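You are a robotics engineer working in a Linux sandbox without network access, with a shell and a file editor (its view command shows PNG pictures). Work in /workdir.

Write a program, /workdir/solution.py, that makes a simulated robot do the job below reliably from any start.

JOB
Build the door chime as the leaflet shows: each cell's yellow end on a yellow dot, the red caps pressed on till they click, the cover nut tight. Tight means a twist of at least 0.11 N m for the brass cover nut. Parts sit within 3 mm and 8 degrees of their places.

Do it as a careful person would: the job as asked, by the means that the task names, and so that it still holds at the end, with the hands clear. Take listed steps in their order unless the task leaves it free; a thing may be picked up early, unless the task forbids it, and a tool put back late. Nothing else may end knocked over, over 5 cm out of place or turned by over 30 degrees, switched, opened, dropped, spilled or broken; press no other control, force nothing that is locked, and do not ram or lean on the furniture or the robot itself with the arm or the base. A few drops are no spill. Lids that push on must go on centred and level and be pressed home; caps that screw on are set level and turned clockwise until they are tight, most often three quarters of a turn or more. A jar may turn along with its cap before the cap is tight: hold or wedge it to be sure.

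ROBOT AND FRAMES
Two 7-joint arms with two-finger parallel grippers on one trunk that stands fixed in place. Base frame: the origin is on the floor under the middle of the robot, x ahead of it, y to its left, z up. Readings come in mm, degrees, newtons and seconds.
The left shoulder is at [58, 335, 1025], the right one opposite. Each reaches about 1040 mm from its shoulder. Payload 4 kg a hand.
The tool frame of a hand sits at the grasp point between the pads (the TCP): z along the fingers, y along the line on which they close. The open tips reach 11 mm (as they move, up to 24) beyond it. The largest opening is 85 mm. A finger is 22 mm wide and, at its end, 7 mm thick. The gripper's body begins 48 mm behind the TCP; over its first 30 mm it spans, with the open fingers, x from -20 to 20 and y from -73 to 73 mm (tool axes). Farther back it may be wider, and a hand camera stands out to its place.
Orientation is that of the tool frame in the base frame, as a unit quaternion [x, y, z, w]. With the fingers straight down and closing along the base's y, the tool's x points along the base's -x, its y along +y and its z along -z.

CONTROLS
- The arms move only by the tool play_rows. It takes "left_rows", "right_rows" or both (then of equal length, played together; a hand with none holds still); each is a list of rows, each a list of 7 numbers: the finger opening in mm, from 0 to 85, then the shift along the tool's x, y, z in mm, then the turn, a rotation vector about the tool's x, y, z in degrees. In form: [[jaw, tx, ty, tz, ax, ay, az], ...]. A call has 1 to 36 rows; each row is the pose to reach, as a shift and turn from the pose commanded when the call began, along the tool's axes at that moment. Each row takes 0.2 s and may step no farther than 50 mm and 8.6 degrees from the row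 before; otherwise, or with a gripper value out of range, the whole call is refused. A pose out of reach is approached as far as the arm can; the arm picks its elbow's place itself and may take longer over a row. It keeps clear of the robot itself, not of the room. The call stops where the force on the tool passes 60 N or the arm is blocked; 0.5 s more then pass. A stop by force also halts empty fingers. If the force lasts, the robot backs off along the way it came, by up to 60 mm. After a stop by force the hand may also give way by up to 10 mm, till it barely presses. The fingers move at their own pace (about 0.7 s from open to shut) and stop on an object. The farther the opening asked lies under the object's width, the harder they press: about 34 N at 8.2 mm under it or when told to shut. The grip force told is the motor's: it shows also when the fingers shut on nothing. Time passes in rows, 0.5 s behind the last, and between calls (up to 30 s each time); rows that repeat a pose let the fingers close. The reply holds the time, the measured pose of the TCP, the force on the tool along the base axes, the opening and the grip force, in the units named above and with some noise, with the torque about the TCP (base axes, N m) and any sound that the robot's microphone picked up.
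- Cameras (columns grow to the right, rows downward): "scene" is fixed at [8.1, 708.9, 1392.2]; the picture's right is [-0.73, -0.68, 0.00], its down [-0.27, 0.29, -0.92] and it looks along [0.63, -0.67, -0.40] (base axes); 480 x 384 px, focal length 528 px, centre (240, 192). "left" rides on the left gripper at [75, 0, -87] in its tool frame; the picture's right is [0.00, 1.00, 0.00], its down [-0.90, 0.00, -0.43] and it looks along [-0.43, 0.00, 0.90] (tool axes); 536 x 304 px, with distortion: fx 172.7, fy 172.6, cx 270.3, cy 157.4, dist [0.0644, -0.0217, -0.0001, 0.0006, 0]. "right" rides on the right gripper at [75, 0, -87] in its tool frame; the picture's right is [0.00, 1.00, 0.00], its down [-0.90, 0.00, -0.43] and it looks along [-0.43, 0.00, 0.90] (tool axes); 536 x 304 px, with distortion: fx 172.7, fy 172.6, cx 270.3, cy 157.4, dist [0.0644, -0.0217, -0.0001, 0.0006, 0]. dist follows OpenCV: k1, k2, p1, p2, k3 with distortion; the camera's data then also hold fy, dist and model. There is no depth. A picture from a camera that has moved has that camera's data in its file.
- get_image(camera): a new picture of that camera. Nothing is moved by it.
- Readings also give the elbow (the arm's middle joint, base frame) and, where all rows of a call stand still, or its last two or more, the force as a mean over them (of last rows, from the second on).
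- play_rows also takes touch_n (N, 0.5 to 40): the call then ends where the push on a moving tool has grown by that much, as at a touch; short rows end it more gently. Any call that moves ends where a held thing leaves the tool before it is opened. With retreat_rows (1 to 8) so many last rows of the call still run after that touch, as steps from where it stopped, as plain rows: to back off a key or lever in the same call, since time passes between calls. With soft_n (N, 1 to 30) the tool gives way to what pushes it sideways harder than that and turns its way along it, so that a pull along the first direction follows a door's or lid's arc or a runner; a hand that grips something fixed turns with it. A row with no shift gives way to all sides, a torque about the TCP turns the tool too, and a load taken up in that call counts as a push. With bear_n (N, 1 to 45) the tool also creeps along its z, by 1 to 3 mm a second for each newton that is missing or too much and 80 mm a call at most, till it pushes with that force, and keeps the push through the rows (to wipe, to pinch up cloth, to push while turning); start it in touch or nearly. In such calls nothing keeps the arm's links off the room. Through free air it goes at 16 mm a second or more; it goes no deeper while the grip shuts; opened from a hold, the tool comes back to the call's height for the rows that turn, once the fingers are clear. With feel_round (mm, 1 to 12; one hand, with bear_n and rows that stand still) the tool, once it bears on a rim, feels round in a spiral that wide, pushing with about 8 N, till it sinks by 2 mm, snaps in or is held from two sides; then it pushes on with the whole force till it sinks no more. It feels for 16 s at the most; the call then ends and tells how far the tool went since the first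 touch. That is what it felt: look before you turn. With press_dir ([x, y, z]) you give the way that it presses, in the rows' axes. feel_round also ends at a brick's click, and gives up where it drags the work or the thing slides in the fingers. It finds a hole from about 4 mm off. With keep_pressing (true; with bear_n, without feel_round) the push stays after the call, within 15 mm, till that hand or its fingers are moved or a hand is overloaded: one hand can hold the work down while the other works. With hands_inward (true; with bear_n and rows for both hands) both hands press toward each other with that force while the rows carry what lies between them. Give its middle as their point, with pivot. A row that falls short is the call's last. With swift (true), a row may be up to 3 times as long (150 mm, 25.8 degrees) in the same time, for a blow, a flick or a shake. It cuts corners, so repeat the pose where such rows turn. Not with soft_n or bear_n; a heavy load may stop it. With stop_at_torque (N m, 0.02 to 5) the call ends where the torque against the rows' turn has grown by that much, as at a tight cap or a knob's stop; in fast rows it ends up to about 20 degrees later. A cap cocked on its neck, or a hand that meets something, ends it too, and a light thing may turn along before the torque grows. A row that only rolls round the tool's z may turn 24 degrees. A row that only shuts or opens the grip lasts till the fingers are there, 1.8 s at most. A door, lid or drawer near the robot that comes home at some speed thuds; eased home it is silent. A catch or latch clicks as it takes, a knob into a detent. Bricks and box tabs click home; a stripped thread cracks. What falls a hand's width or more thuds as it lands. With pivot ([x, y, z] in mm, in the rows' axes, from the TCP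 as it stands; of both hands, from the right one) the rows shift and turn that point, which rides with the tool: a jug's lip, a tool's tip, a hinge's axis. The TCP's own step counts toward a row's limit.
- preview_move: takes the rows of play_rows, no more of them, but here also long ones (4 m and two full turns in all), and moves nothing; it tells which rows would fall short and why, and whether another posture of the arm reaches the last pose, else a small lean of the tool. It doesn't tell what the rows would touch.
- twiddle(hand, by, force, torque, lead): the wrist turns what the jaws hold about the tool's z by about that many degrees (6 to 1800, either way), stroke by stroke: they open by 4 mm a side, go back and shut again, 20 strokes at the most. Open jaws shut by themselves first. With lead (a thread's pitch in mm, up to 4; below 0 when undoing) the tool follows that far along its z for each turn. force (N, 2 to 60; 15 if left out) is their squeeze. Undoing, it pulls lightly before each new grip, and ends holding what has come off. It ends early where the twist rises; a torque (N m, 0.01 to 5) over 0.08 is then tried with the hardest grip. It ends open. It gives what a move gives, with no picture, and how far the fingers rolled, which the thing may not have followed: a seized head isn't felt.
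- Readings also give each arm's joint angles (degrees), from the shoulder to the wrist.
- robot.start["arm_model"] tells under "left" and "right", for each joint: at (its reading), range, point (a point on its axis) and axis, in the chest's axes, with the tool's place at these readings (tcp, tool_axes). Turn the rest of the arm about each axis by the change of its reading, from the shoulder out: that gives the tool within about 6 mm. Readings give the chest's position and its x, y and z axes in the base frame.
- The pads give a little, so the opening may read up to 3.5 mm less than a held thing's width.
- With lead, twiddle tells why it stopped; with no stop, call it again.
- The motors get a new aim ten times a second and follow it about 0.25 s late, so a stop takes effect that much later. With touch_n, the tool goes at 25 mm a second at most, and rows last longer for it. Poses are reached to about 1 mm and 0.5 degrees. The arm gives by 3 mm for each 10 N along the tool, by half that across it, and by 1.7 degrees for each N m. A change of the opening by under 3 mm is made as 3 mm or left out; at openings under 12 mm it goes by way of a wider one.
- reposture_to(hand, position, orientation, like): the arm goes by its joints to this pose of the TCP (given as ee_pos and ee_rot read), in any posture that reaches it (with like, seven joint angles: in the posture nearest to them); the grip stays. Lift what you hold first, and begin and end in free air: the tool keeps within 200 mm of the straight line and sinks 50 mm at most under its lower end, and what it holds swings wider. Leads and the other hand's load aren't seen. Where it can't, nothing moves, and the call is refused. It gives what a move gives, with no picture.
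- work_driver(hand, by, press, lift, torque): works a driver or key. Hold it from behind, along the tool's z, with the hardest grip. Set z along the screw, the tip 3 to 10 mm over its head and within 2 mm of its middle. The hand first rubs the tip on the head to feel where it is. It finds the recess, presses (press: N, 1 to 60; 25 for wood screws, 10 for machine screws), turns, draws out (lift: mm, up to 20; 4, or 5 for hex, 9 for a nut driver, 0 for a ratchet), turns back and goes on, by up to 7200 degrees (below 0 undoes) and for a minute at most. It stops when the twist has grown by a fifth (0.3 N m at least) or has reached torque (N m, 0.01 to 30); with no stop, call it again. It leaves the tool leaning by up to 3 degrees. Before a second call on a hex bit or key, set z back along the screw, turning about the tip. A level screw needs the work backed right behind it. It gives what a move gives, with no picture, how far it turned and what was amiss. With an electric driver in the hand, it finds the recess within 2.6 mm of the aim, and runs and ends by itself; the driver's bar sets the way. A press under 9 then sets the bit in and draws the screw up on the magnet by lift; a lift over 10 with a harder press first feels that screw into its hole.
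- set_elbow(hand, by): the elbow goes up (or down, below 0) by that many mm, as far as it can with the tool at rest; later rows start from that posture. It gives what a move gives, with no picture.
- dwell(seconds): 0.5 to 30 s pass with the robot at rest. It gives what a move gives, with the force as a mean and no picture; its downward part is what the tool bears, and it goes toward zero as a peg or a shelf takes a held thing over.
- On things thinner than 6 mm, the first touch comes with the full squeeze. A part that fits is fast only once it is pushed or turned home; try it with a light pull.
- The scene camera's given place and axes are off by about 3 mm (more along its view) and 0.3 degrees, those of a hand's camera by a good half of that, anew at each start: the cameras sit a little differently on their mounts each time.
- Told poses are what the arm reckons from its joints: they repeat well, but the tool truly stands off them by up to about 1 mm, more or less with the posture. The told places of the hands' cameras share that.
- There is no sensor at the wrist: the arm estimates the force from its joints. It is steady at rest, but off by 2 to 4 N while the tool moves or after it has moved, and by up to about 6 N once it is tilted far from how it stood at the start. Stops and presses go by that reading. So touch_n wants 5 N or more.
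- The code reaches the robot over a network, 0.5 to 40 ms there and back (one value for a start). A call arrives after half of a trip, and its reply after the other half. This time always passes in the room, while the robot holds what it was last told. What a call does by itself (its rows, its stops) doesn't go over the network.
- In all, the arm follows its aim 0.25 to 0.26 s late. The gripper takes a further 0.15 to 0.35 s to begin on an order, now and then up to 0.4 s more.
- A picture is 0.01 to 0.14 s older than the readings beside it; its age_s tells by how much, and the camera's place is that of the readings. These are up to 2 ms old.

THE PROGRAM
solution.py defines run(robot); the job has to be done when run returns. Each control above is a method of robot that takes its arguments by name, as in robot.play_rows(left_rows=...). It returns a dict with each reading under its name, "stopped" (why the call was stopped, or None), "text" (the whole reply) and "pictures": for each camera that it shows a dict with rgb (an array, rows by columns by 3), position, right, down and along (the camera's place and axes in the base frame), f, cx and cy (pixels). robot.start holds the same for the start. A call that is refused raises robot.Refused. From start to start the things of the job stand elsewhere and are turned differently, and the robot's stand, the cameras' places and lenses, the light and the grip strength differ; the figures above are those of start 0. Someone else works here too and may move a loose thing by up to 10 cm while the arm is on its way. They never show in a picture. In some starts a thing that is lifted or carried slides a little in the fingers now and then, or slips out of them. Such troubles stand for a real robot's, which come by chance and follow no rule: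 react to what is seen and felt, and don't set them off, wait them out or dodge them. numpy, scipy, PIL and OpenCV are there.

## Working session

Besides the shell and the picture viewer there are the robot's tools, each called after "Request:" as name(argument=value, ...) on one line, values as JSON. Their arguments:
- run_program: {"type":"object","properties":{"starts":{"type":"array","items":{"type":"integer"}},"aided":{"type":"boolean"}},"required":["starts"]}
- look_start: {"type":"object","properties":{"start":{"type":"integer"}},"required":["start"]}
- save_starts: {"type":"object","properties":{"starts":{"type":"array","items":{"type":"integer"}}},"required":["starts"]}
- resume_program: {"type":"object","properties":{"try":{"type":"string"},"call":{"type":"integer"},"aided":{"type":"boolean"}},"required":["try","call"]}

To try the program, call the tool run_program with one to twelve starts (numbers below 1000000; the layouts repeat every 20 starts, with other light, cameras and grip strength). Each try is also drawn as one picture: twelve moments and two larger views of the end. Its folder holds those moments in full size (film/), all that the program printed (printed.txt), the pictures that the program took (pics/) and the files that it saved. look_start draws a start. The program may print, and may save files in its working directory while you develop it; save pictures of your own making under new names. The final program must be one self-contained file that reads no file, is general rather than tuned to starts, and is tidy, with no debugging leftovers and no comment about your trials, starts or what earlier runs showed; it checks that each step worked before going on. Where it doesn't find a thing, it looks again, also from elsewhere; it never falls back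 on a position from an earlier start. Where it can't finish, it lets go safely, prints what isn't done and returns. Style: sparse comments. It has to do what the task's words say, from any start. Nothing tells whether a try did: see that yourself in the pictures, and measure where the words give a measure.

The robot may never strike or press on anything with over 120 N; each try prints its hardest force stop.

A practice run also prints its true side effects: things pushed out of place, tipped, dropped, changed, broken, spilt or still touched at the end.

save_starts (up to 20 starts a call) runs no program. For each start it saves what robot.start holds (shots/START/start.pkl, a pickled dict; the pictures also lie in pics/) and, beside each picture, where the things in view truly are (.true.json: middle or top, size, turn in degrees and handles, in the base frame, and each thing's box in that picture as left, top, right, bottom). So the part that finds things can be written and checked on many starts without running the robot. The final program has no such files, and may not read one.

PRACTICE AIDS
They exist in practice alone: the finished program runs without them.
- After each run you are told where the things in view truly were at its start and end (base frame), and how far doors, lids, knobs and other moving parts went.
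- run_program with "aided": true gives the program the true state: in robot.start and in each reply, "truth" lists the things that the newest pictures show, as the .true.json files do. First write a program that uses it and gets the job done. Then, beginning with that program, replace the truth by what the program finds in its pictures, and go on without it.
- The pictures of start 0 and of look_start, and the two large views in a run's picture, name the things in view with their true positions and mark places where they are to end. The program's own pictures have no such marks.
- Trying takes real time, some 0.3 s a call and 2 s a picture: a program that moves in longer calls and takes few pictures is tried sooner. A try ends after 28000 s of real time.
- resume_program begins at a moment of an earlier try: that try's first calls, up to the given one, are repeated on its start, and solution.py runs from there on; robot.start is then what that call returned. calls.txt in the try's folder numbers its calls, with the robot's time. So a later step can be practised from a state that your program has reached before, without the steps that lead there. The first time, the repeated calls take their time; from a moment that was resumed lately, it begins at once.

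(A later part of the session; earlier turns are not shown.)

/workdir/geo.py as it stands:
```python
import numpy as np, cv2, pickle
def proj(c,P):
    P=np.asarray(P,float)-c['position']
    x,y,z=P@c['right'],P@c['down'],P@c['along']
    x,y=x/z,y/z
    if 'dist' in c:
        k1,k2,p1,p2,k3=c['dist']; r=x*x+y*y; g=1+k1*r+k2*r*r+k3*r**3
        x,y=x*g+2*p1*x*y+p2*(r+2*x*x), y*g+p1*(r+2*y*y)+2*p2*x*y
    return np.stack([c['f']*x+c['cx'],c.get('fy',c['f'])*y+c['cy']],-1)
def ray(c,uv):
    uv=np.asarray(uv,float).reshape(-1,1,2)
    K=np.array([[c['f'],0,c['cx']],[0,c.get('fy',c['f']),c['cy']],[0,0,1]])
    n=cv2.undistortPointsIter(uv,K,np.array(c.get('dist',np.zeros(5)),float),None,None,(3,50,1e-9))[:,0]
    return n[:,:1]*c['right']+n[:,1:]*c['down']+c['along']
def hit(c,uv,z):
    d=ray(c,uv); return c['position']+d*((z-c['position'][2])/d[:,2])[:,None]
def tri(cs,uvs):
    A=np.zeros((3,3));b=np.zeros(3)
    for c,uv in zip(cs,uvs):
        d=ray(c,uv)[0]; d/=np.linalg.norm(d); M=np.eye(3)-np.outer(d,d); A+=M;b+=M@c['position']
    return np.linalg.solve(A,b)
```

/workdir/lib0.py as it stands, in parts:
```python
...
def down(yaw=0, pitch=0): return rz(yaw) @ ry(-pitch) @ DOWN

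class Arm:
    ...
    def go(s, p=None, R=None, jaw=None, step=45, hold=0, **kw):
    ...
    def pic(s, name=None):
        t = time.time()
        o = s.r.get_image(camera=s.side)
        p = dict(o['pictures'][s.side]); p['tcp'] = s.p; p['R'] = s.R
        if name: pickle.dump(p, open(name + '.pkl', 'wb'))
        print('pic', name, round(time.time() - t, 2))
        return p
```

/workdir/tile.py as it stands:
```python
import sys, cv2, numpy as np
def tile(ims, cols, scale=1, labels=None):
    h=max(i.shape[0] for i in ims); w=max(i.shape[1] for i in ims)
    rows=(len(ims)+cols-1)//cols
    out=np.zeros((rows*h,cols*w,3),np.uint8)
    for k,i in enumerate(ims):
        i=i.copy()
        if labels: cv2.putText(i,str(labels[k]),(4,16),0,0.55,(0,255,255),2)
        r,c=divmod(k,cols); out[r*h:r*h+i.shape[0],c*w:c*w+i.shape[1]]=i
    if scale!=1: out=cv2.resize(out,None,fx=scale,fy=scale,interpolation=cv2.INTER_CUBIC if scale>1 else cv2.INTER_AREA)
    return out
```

View /workdir/mine/leaf0.png

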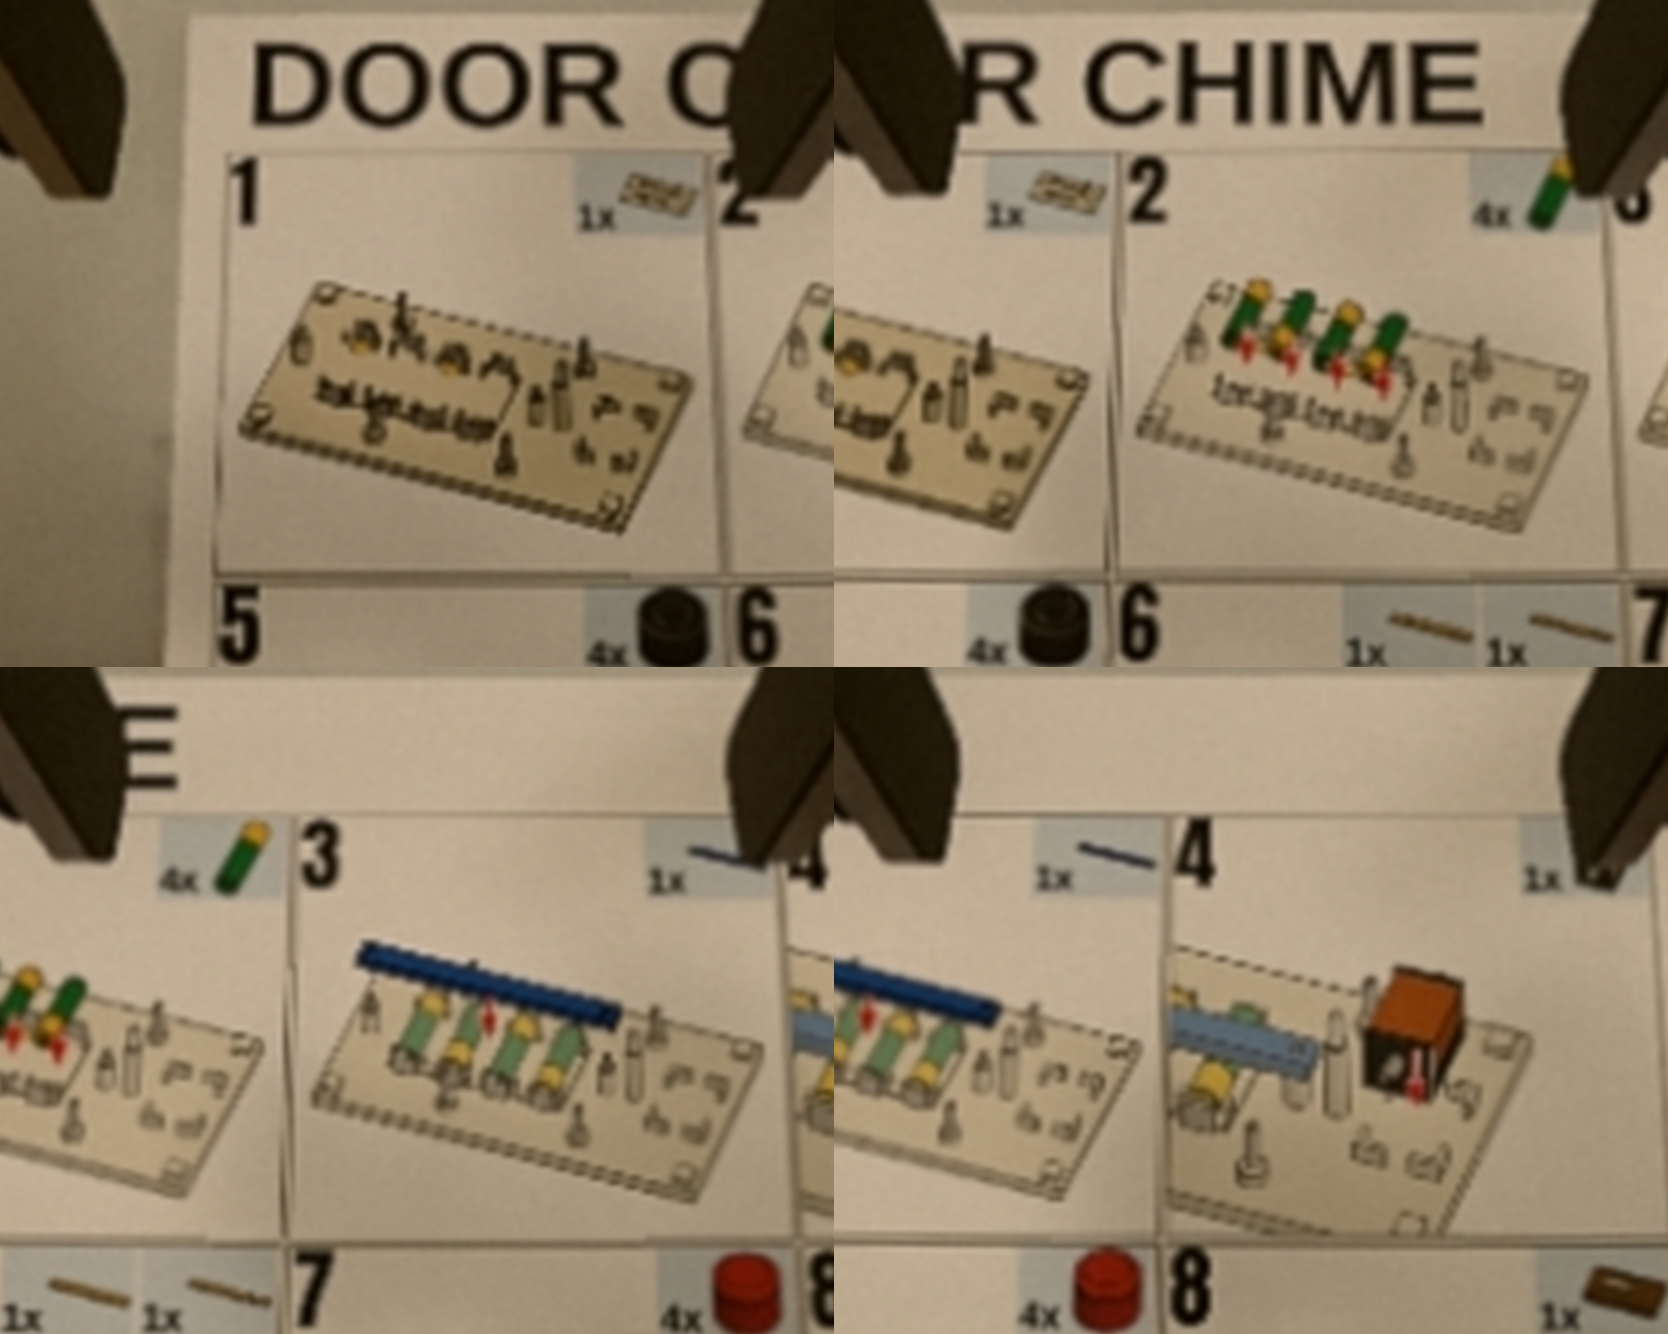

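View /workdir/mine/leaf1.png

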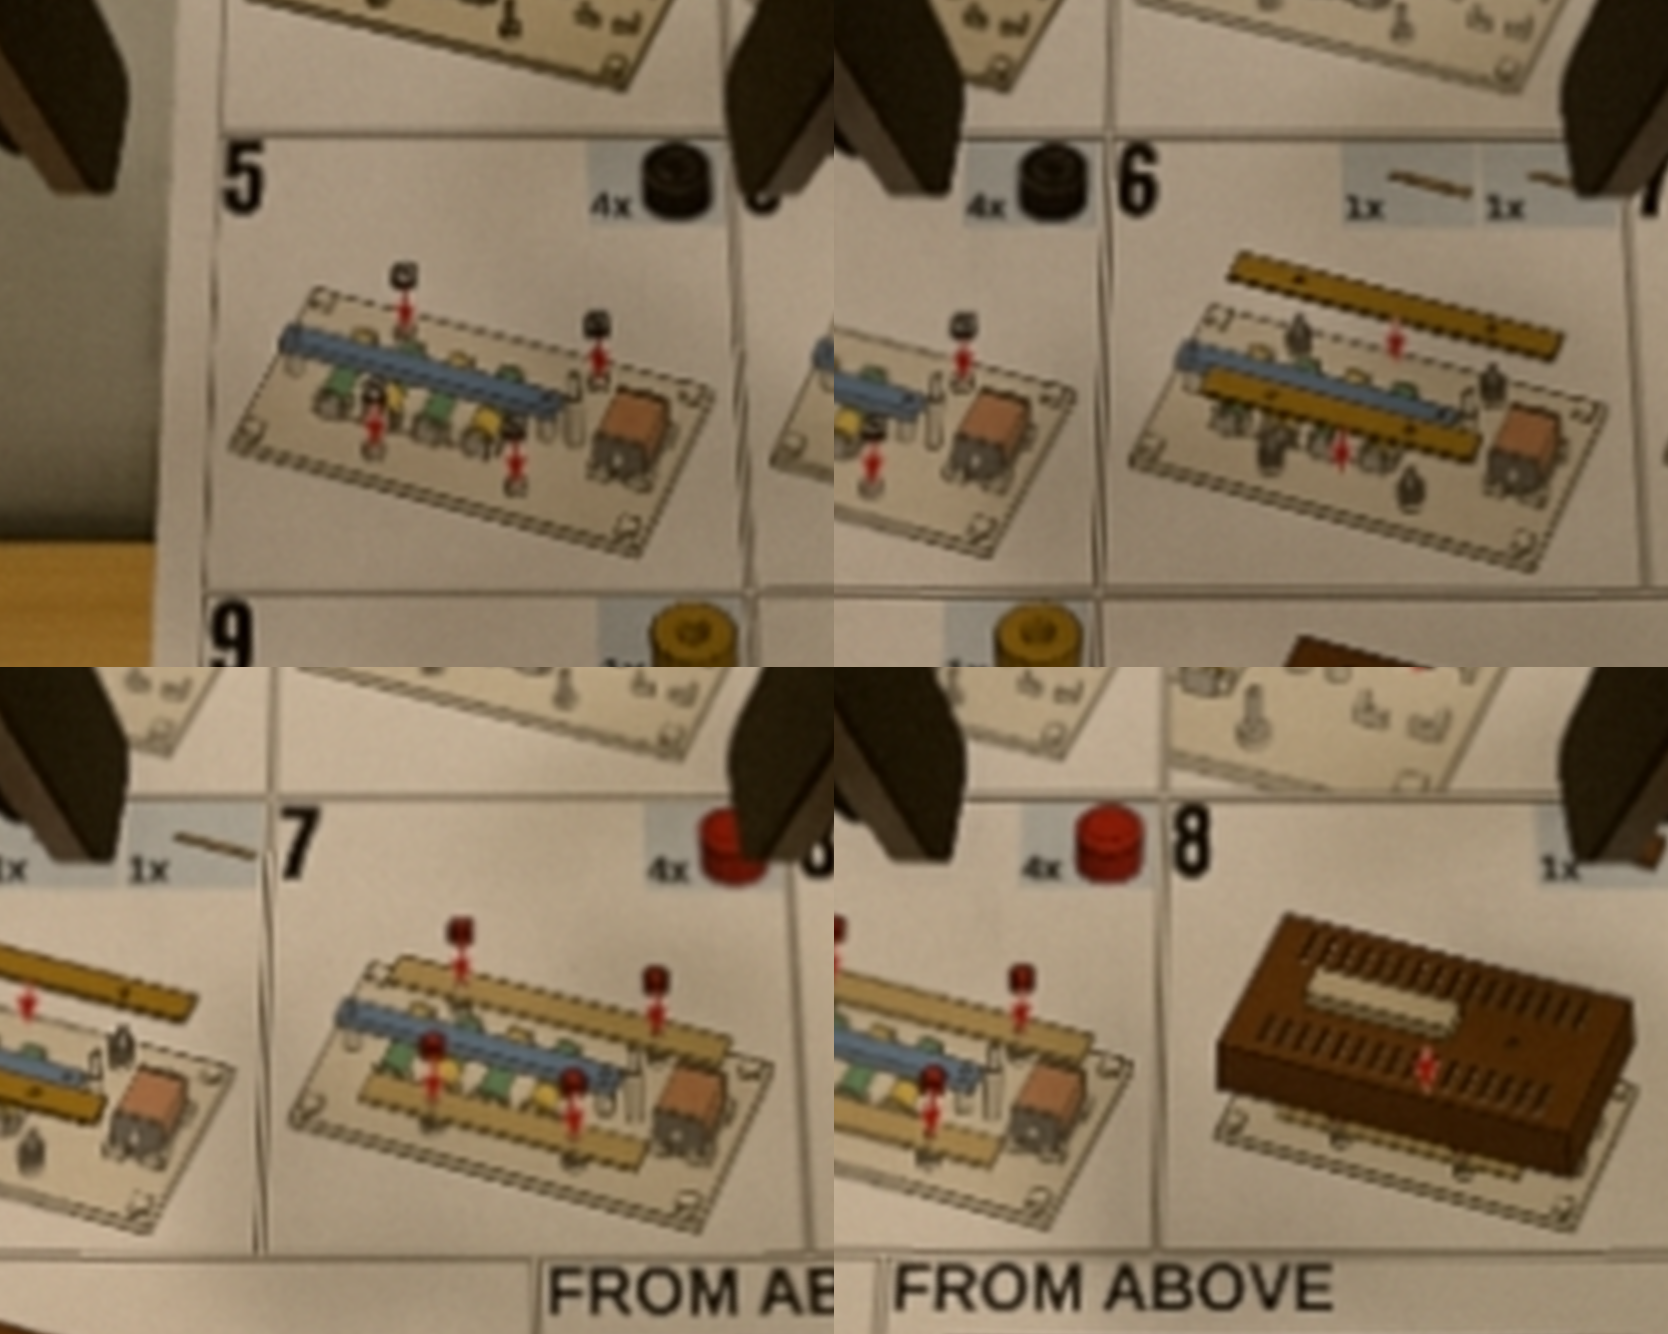

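View /workdir/mine/leaf2.png

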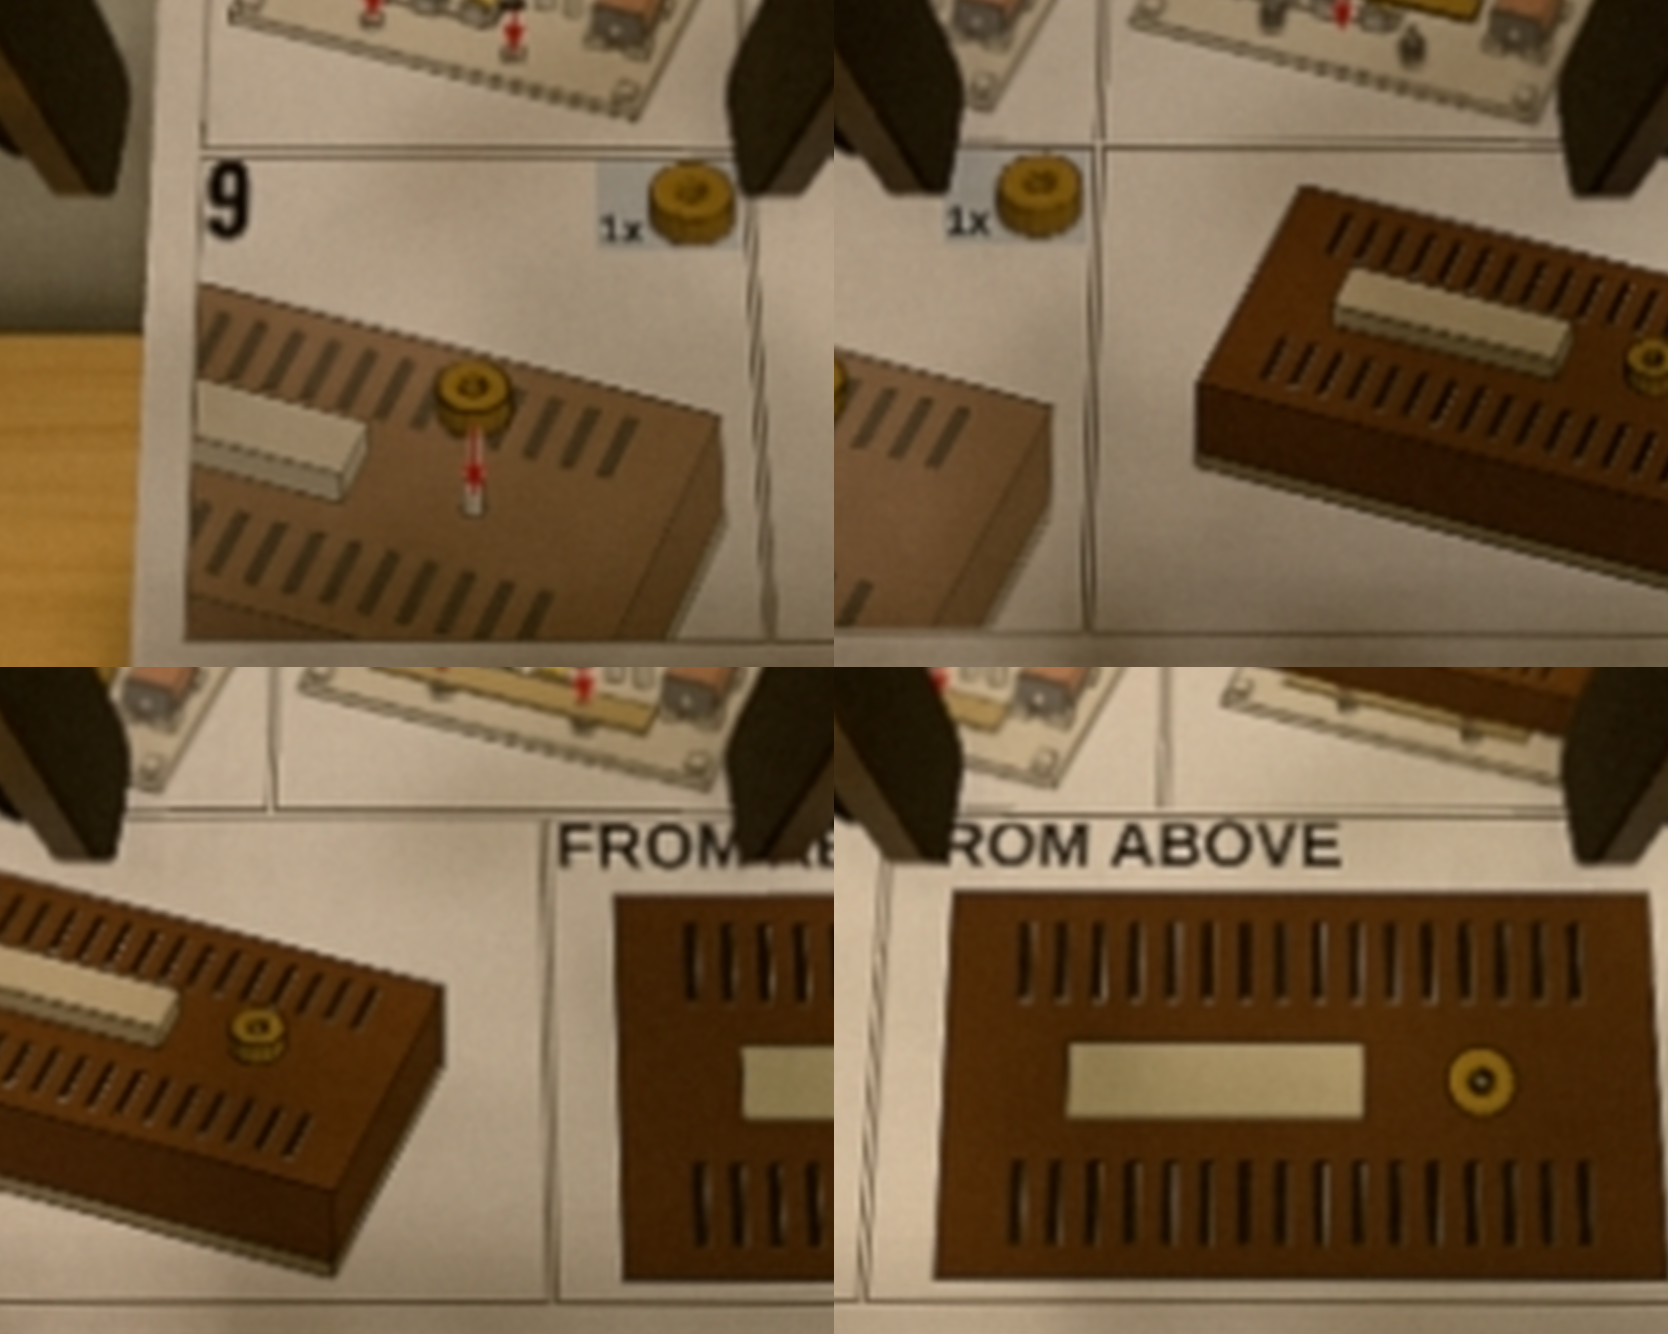

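```bash
cd /workdir; cat >> geo.py <<'E'
def ortho(c,x0,x1,y0,y1,z,res,grid=0):
    xs=np.arange(x1,x0,-res); ys=np.arange(y1,y0,-res)
    Y,X=np.meshgrid(ys,xs)
    P=np.stack([X,Y,np.full_like(X,z)],-1)
    uv=proj(c,P).astype(np.float32)
    Q=P-c['position']; zz=Q@c['along']
    bad=(zz<1)|(np.hypot(Q@c['right'],Q@c['down'])>1.85*zz)
    uv[bad]=-10
    im=cv2.remap(c['rgb'][...,::-1].copy(),uv[...,0],uv[...,1],cv2.INTER_CUBIC)
    if grid:
        for x in np.arange(np.ceil(x0/grid)*grid,x1,grid):
            r=int(round((x1-x)/res)); im[max(r-0,0):r+1,::6]=(255,255,0); cv2.putText(im,str(int(x)),(0,r),0,.4,(255,255,0),1)
        for y in np.arange(np.ceil(y0/grid)*grid,y1,grid):
            r=int(round((y1-y)/res)); im[::6,r:r+1]=(255,255,0); cv2.putText(im,str(int(y)),(r,10),0,.4,(255,255,0),1)
    return im
E
python3 -c "
from geo import *
from tile import tile
ims=[]
for i in (9,5,6):
    s=pickle.load(open(f'shots/{i}/start.pkl','rb'))
    ims+= [ortho(s['pictures'][h],250,800,-520,480,905,1.1,100) for h in ('left','right')]
cv2.imwrite('mine/o.png',tile(ims,2))
"
```

```text
(no output)
```

View /workdir/mine/o.png

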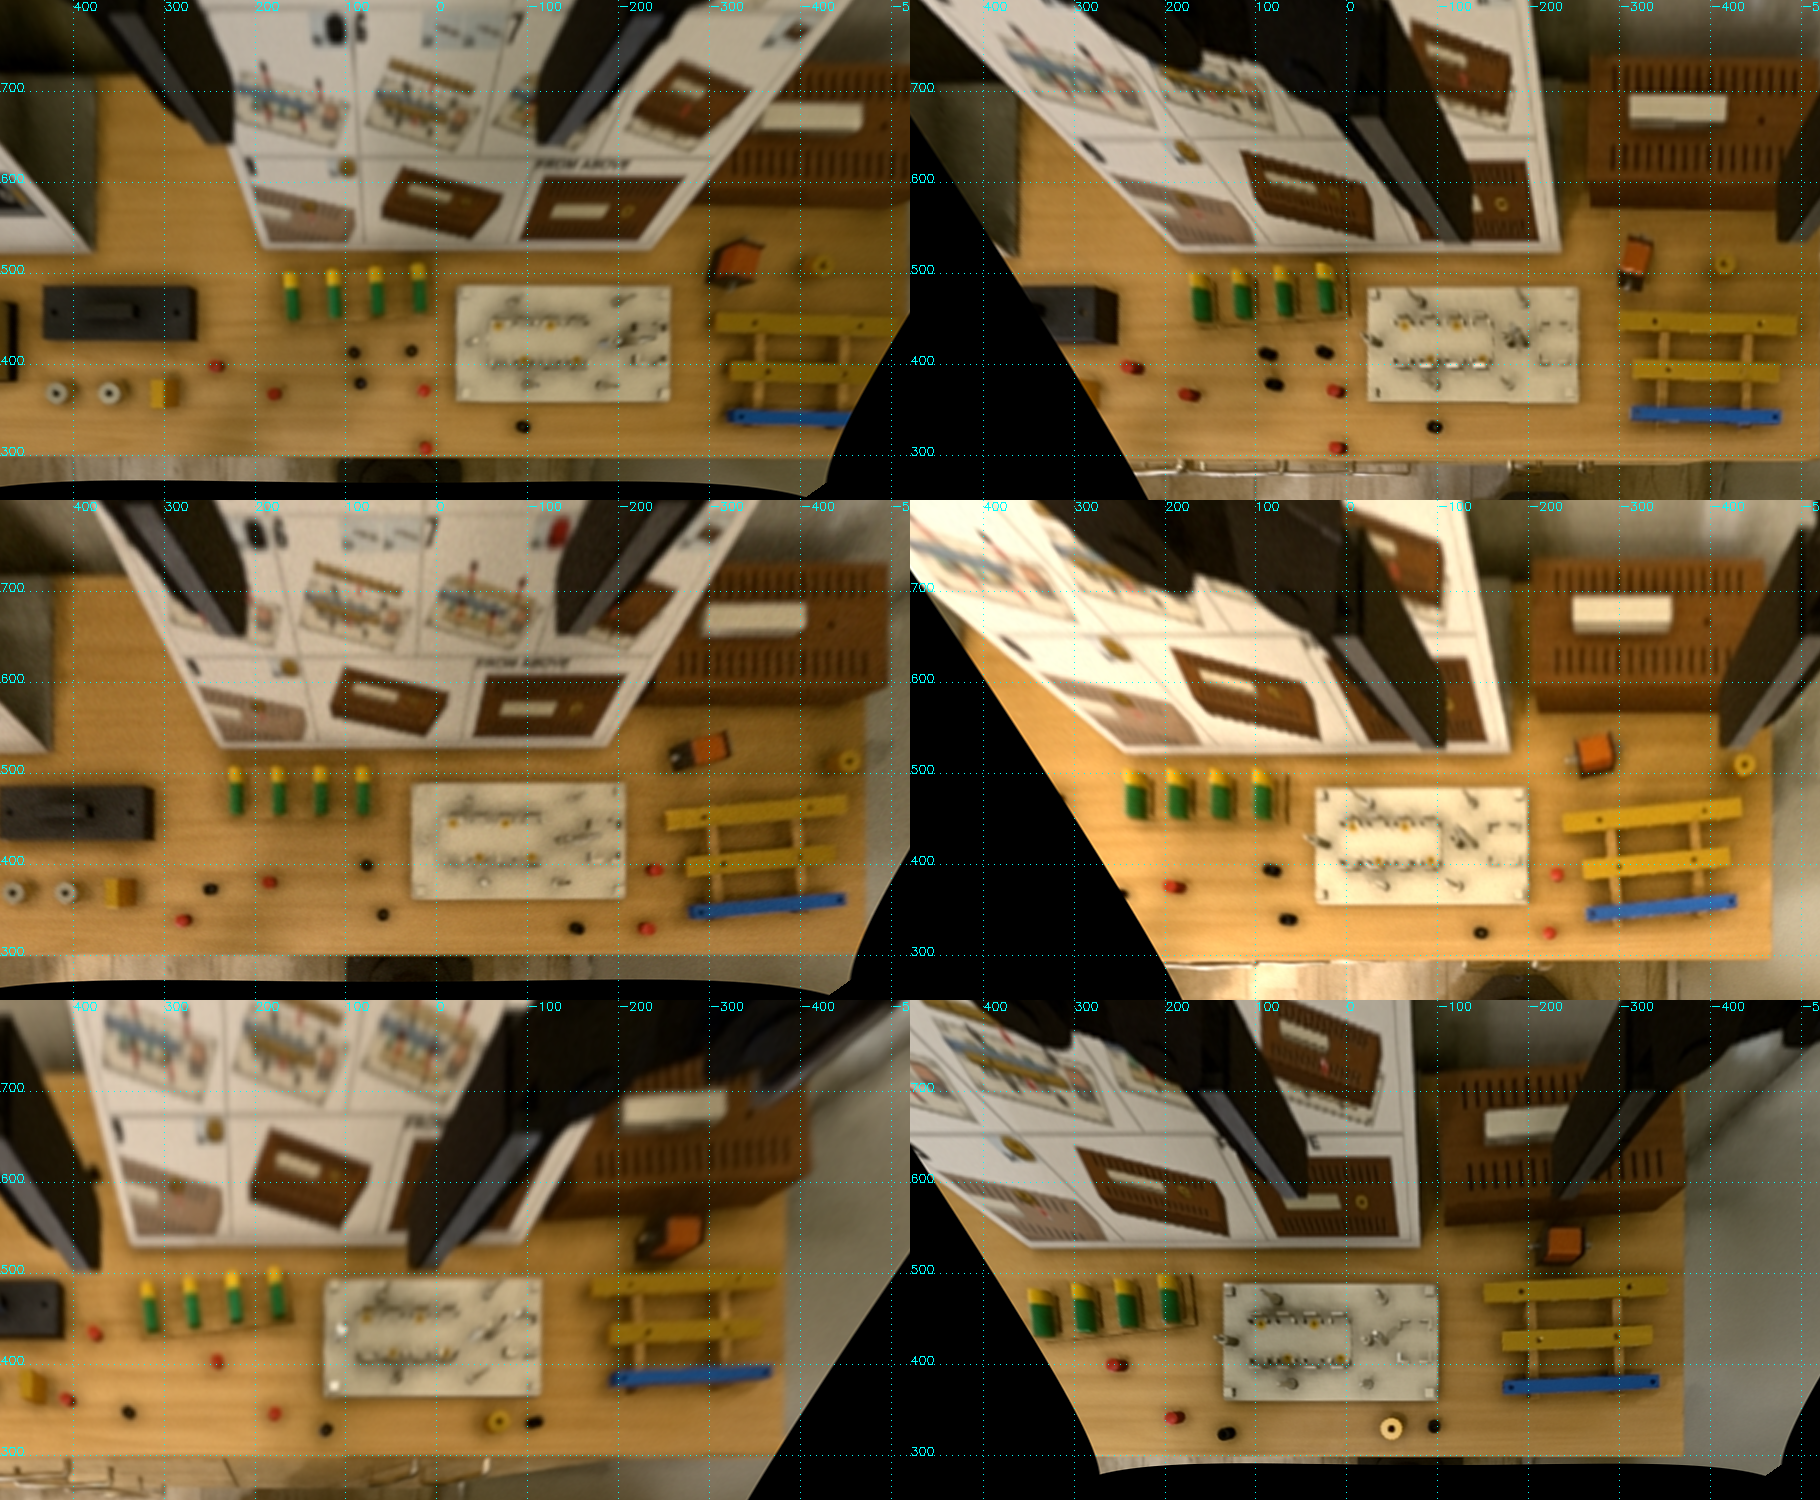

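```bash
cd /workdir; cat lib0.py > solution.py; cat >> solution.py <<'E'

def run(robot):
    L, R = Arm(robot, 'left'), Arm(robot, 'right')
    L.go([400, 300, 1150])
    k = 0
    def shot(A, p, yaw, pitch, tag):
        nonlocal k
        A.go(p, down(yaw, pitch), hold=3); A.pic(f'{tag}{k}'); k += 1
    shot(R, [423, -86, 1100], 0, 0, 'r')
    for x in (440, 490):
        for y in (-160, -86, -10): shot(R, [x, y, 985], 0, 0, 'r')
    for y in (-10, -86, -160): shot(R, [430, y, 985], 0, 30, 'r')
    for y in (-160, -86, -10): shot(R, [400, y, 975], 0, 45, 'r')
    shot(R, [423, -86, 1000], 0, 0, 'r')
    for y in (-20, -90, -160, -230): shot(R, [423, y, 985], -90, 0, 'r')
    for y in (-160, -86, -10): shot(R, [410, y, 985], -175, 0, 'r')
    for y in (60, -10, -90): shot(R, [423, y, 985], -270, 0, 'r')
    shot(R, [423, -200, 1050], -170, 0, 'r')
    shot(R, [423, -300, 1020], -60, 0, 'r')
    for x, y in ((420, -290), (420, -390), (480, -390), (480, -290), (540, -272), (540, -420)): shot(R, [x, y, 975], 0, 0, 'r')
    shot(R, [520, -272, 960], 0, 35, 'r')
    shot(R, [520, -420, 945], 0, 35, 'r')
    shot(R, [560, -272, 1000], 0, 0, 'r')
    shot(R, [670, -290, 1000], 0, 0, 'r')
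    shot(R, [670, -370, 1000], 0, 0, 'r')
    shot(R, [620, -330, 1000], 0, 35, 'r')
    shot(R, [520, -290, 1000], -90, 0, 'r')
    shot(R, [520, -290, 965], -90, 0, 'r')
    shot(R, [400, -330, 960], -90, 0, 'r')
    shot(R, [380, -330, 950], 0, 40, 'r')
    shot(L, [480, 150, 960], 0, 0, 'l')
    shot(L, [470, 150, 950], 0, 35, 'l')
    shot(L, [470, 150, 950], 90, 0, 'l')
    shot(L, [400, 210, 940], 0, 0, 'l')
    shot(L, [380, 210, 935], 0, 35, 'l')
E
```

```text
(no output)
```

Request:
run_program(starts=[5])

```text
start 5: the program ran to its end; ended at 105 s after 95 calls; force stops 0; side effects: none; picture: runs/004_start5/film.png
truly, at the start (base frame, mm): rubber grommet middle [371.0, 249.0, 910.0], turned -113.0 degrees; green chime cell middle [476.0, 217.0, 917.0], turned -90.0 degrees; rubber grommet middle [328.0, -148.0, 910.0], turned 48.0 degrees; green chime cell middle [476.0, 172.0, 917.0], turned -90.0 degrees; rubber grommet middle [397.0, 79.0, 910.0], turned -170.0 degrees; green chime cell middle [476.0, 127.0, 917.0], turned -90.0 degrees; rubber grommet middle [343.0, 62.0, 910.0], turned 178.0 degrees; green chime cell middle [476.0, 82.0, 917.0], turned -90.0 degrees; long tone bar middle [452.0, -333.0, 919.0], turned -85.0 degrees; short tone bar middle [401.0, -338.0, 919.0], turned -85.0 degrees; blue cell clamp middle [353.0, -342.0, 921.0], turned -85.0 degrees; striker coil middle [515.0, -272.0, 920.0], turned -167.0 degrees; brown chime cover middle [633.0, -325.0, 930.0], turned -90.0 degrees; red push cap middle [379.0, 185.0, 911.0], turned 94.0 degrees; red push cap middle [337.0, 278.0, 911.0], turned 169.0 degrees; red push cap middle [327.0, -224.0, 911.0], turned 5.0 degrees
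truly, at the end (base frame, mm): rubber grommet middle [371.0, 249.0, 910.0], turned -113.0 degrees; green chime cell middle [476.0, 217.0, 917.0], turned -90.0 degrees; green chime cell middle [476.0, 172.0, 917.0], turned -90.0 degrees; rubber grommet middle [397.0, 79.0, 910.0], turned -170.0 degrees; green chime cell middle [476.0, 127.0, 917.0], turned -90.0 degrees; rubber grommet middle [343.0, 62.0, 910.0], turned 178.0 degrees; green chime cell middle [476.0, 82.0, 917.0], turned -90.0 degrees; long tone bar middle [452.0, -333.0, 919.0], turned -85.0 degrees; short tone bar middle [401.0, -338.0, 919.0], turned -85.0 degrees; blue cell clamp middle [353.0, -342.0, 921.0], turned -85.0 degrees; striker coil middle [515.0, -272.0, 920.0], turned -167.0 degrees; brown chime cover middle [633.0, -325.0, 930.0], turned -90.0 degrees; red push cap middle [379.0, 185.0, 911.0], turned 94.0 degrees; red push cap middle [337.0, 278.0, 911.0], turned 169.0 degrees; red push cap middle [327.0, -224.0, 911.0], turned 5.0 degrees; red push cap middle [391.0, -232.0, 911.0], turned 160.0 degrees
.2 0.0 None [] 1.66
pic r26 0.42
right go [ 420. -390.  975.] err [0.4 0.  0.5] [-0.11  0.    0.  ] F [0.3, 0.9, 0.3] op 85.2 0.0 None [] 1.03
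pic r27 0.35
right go [ 480. -390.  975.] err [-0.1  0.5 -0.5] [-0.11  0.    0.  ] F [-0.2, 2.0, 2.6] op 85.2 0.1 None [] 0.89
pic r28 0.35
right go [ 480. -290.  975.] err [ 0.1  0.3 -0.5] [-0.11  0.    0.  ] F [-0.3, 0.1, 0.7] op 85.2 0.1 None [] 1.02
pic r29 0.37
right go [ 540. -272.  975.] err [ 0.   0.3 -0.3] [-0.11  0.    0.  ] F [-0.6, 2.3, 2.7] op 85.2 0.0 None [] 0.91
pic r30 0.46
right go [ 540. -420.  975.] err [-0.2  0.1 -0.4] [-0.11  0.    0.  ] F [0.4, 3.2, 0.8] op 85.2 0.0 None [] 1.15
pic r31 0.4
right go [ 520. -272.  960.] err [-0.5  0.6  0.2] [ 0.11 -0.06  0.03] F [2.9, 3.3, 1.8] op 85.2 0.0 None [] 1.52
pic r32 0.36
right go [ 520. -420.  945.] err [0.  0.2 0.3] [ 0.11 -0.06  0.03] F [3.0, 3.0, 1.2] op 85.2 0.1 None [] 1.16
pic r33 0.47
right go [ 560. -272. 1000.] err [-0.1  0.3 -0.4] [0.   0.23 0.34] F [-0.1, 0.1, 1.2] op 85.2 0.0 None [] 1.47
pic r34 0.37
right go [ 670. -290. 1000.] err [-0.1  0.4 -0.2] [0.11 0.23 0.23] F [-0.2, 1.5, 0.4] op 85.2 0.0 None [] 1.03
pic r35 0.36
right go [ 670. -370. 1000.] err [ 0.   0.4 -0.3] [0.   0.23 0.23] F [-0.8, 0.9, 1.3] op 85.2 0.1 None [] 0.93
pic r36 0.45
right go [ 620. -330. 1000.] err [0.3 0.3 0.1] [ 0.22 -0.17  0.07] F [2.3, 2.7, 0.1] op 85.2 0.1 None [] 1.38
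pic r37 0.36
right go [ 520. -290. 1000.] err [0.1 0.5 0. ] [-0.16 -0.16  0.16] F [2.1, 1.8, 1.1] op 85.2 0.1 None [] 2.13
pic r38 0.44
right go [ 520. -290.  965.] err [0.2 0.1 0.1] [0.16 0.   0.16] F [-0.9, 3.2, 0.1] op 85.2 0.1 None [] 0.84
pic r39 0.34
right go [ 400. -330.  960.] err [-0.3 -0.1  0.1] [0.16 0.   0.16] F [1.7, 1.1, 0.4] op 85.2 0.0 None [] 1.06
pic r40 0.38
right go [ 380. -330.  950.] err [4.5 0.2 2.6] [  4.73   5.15 -13.32] F [0.8, 3.4, -0.1] op 85.2 0.1 None [] 2.48
pic r41 0.45
left go [480. 150. 960.] err [0.3 0.4 0.1] [0. 0. 0.] F [0.7, -1.4, -1.1] op 85.2 0.1 None [] 2.01
pic l42 0.4
left go [470. 150. 950.] err [ 0.  -0.1  0.2] [-0.11  0.09 -0.03] F [1.3, 2.9, -2.1] op 85.2 0.1 None [] 1.6
pic l43 0.56
left go [470. 150. 950.] err [ 0.3 -0.3  0. ] [ 0.16 -0.    0.16] F [-0.5, 0.7, -3.0] op 85.2 0.1 None [] 2.44
pic l44 0.37
left go [400. 210. 940.] err [-0.4 -0.2  0.2] [-0.11 -0.11  0.  ] F [2.2, -0.4, 0.4] op 85.2 0.0 None [] 2.32
pic l45 0.45
left go [380. 210. 935.] err [-0.3 -0.5 -0.1] [0.04 0.2  0.25] F [1.9, 1.4, -2.3] op 85.2 0.0 None [] 1.87
pic l46 0.36
```

```bash
cd /workdir; grep -v '^pic' runs/004_start5/printed.txt | head -30; cat > v.py <<'E'
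import sys
from geo import *
from tile import tile
d=sys.argv[1]; sc=float(sys.argv[2]); cols=int(sys.argv[3]); names=sys.argv[4:]
ims=[cv2.resize(np.ascontiguousarray(pickle.load(open(f'{d}/{n}.pkl','rb'))['rgb'][::-1,::-1,::-1]),None,fx=sc,fy=sc,interpolation=cv2.INTER_CUBIC) for n in names]
cv2.imwrite('mine/v.png',tile(ims,cols,1,names))
E
python3 v.py runs/004_start5 1.7 2 r0 r2 r5 r8 r11 r15 r19 r22
```

```text
left go [ 400.  300. 1150.] err [ 0.4 -0.5 -0.2] [0.   0.11 0.11] F [-0.1, 2.0, -1.1] op 85.2 0.0 None [] 1.58
right go [ 423.  -86. 1100.] err [-0.8  0.3  0. ] [0.   0.   0.11] F [-0.3, 1.7, 1.1] op 85.2 0.0 None [] 1.3
right go [ 440. -160.  985.] err [-0.2  0.4 -0.3] [0.   0.   0.11] F [0.5, 2.4, 1.7] op 85.2 0.1 None [] 1.25
right go [440. -86. 985.] err [-0.7  0.3  0.2] [0.   0.   0.11] F [-0.2, 1.8, 1.0] op 85.2 0.1 None [] 1.03
right go [440. -10. 985.] err [-0.6  0.5  0.1] [0. 0. 0.] F [1.4, 0.3, 1.1] op 85.2 0.1 None [] 0.93
right go [ 490. -160.  985.] err [0.  0.2 0.3] [0.   0.   0.11] F [-0.6, 1.9, 0.4] op 85.2 0.0 None [] 1.19
right go [490. -86. 985.] err [0.2 0.2 0. ] [0.   0.   0.11] F [0.3, 0.8, 2.2] op 85.2 0.0 None [] 1.01
right go [490. -10. 985.] err [-0.1  0.5 -0.1] [0. 0. 0.] F [-0.4, 1.8, 1.4] op 85.2 0.1 None [] 0.93
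right go [430. -10. 985.] err [ 0.  -0.1  0.3] [ 0.3  -0.02  0.2 ] F [1.6, 2.6, -0.1] op 85.2 0.0 None [] 1.16
right go [430. -86. 985.] err [-0.5  0.1  0.6] [ 0.3  -0.02  0.2 ] F [1.6, 3.3, 1.4] op 85.2 0.0 None [] 0.92
right go [ 430. -160.  985.] err [0.3 0.3 0.1] [ 0.   -0.02  0.  ] F [1.4, 3.3, 1.9] op 85.2 0.0 None [] 0.9
right go [ 400. -160.  975.] err [-0.2  0.4  0.1] [-0.26  0.08  0.02] F [2.4, 2.3, 1.1] op 85.2 0.1 None [] 1.28
right go [400. -86. 975.] err [-0.4  0.1 -0.1] [-0.15  0.08  0.06] F [1.9, 2.2, 1.0] op 85.2 0.0 None [] 0.91
right go [400. -10. 975.] err [-0.3  0.3 -0.3] [-0.15 -0.03  0.06] F [3.1, 2.0, 1.6] op 85.2 0.0 None [] 0.92
right go [ 423.  -86. 1000.] err [-0.6  0.2  0.4] [ 0.34 -0.11  0.23] F [0.1, -0.2, 1.2] op 85.2 0.2 None [] 1.43
right go [423. -20. 985.] err [-0.3  0.2  0.3] [-0.08  0.08  0.32] F [0.1, 0.8, 2.6] op 85.2 0.0 None [] 2.07
right go [423. -90. 985.] err [-0.6  0.4  0. ] [-0.16 -0.   -0.16] F [0.5, 0.8, 0.9] op 85.2 0.1 None [] 0.93
right go [ 423. -160.  985.] err [-0.4  0.   0. ] [-0.16 -0.   -0.16] F [0.2, 0.3, 1.4] op 85.2 0.1 None [] 0.92
right go [ 423. -230.  985.] err [-0.4  0.1  0. ] [-0.16 -0.   -0.16] F [-1.5, 2.4, 0.1] op 85.2 0.0 None [] 0.92
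right go [ 410. -160.  985.] err [-0.4  0.2  0. ] [ 0.    0.   -0.07] F [0.6, 0.1, 1.6] op 85.2 0.0 None [] 1.98
right go [410. -86. 985.] err [-0.2  0.3  0.3] [0.   0.   0.04] F [0.5, 1.7, 0.3] op 85.2 0.1 None [] 0.92
right go [410. -10. 985.] err [-0.1 -0.1 -0.1] [ 0.    0.   -0.07] F [1.5, -1.3, 3.1] op 85.2 0.0 None [] 0.92
right go [423.  60. 985.] err [-0.6  0.3 -0.1] [0.   0.   0.16] F [-1.7, 1.6, 1.1] op 85.2 0.1 None [] 2.04
right go [423. -10. 985.] err [ 0.  -0.2  0.3] [ 0.   -0.16  0.16] F [1.2, 2.6, 0.1] op 85.2 0.1 None [] 0.96
right go [423. -90. 985.] err [-0.3  0.  -0.4] [ 0.   -0.16  0.16] F [-0.2, 1.8, 1.8] op 85.2 0.0 None [] 0.91
right go [ 423. -200. 1050.] err [ 0.2  0.4 -0.2] [ 0.24 -0.09  0.1 ] F [0.7, 3.9, 1.5] op 85.2 0.0 None [] 2.18
right go [ 423. -300. 1020.] err [0.1 0.  0.2] [ 0.1  -0.06 -0.  ] F [-0.3, 0.8, 2.0] op 85.2 0.0 None [] 2.63
right go [ 420. -290.  975.] err [-0.5  0.1 -0.2] [-0.11  0.    0.  ] F [1.4, 0.9, 2.5] op 85.2 0.0 None [] 1.66
right go [ 420. -390.  975.] err [0.4 0.  0.5] [-0.11  0.    0.  ] F [0.3, 0.9, 0.3] op 85.2 0.0 None [] 1.03
right go [ 480. -390.  975.] err [-0.1  0.5 -0.5] [-0.11  0.    0.  ] F [-0.2, 2.0, 2.6] op 85.2 0.1 None [] 0.89
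```

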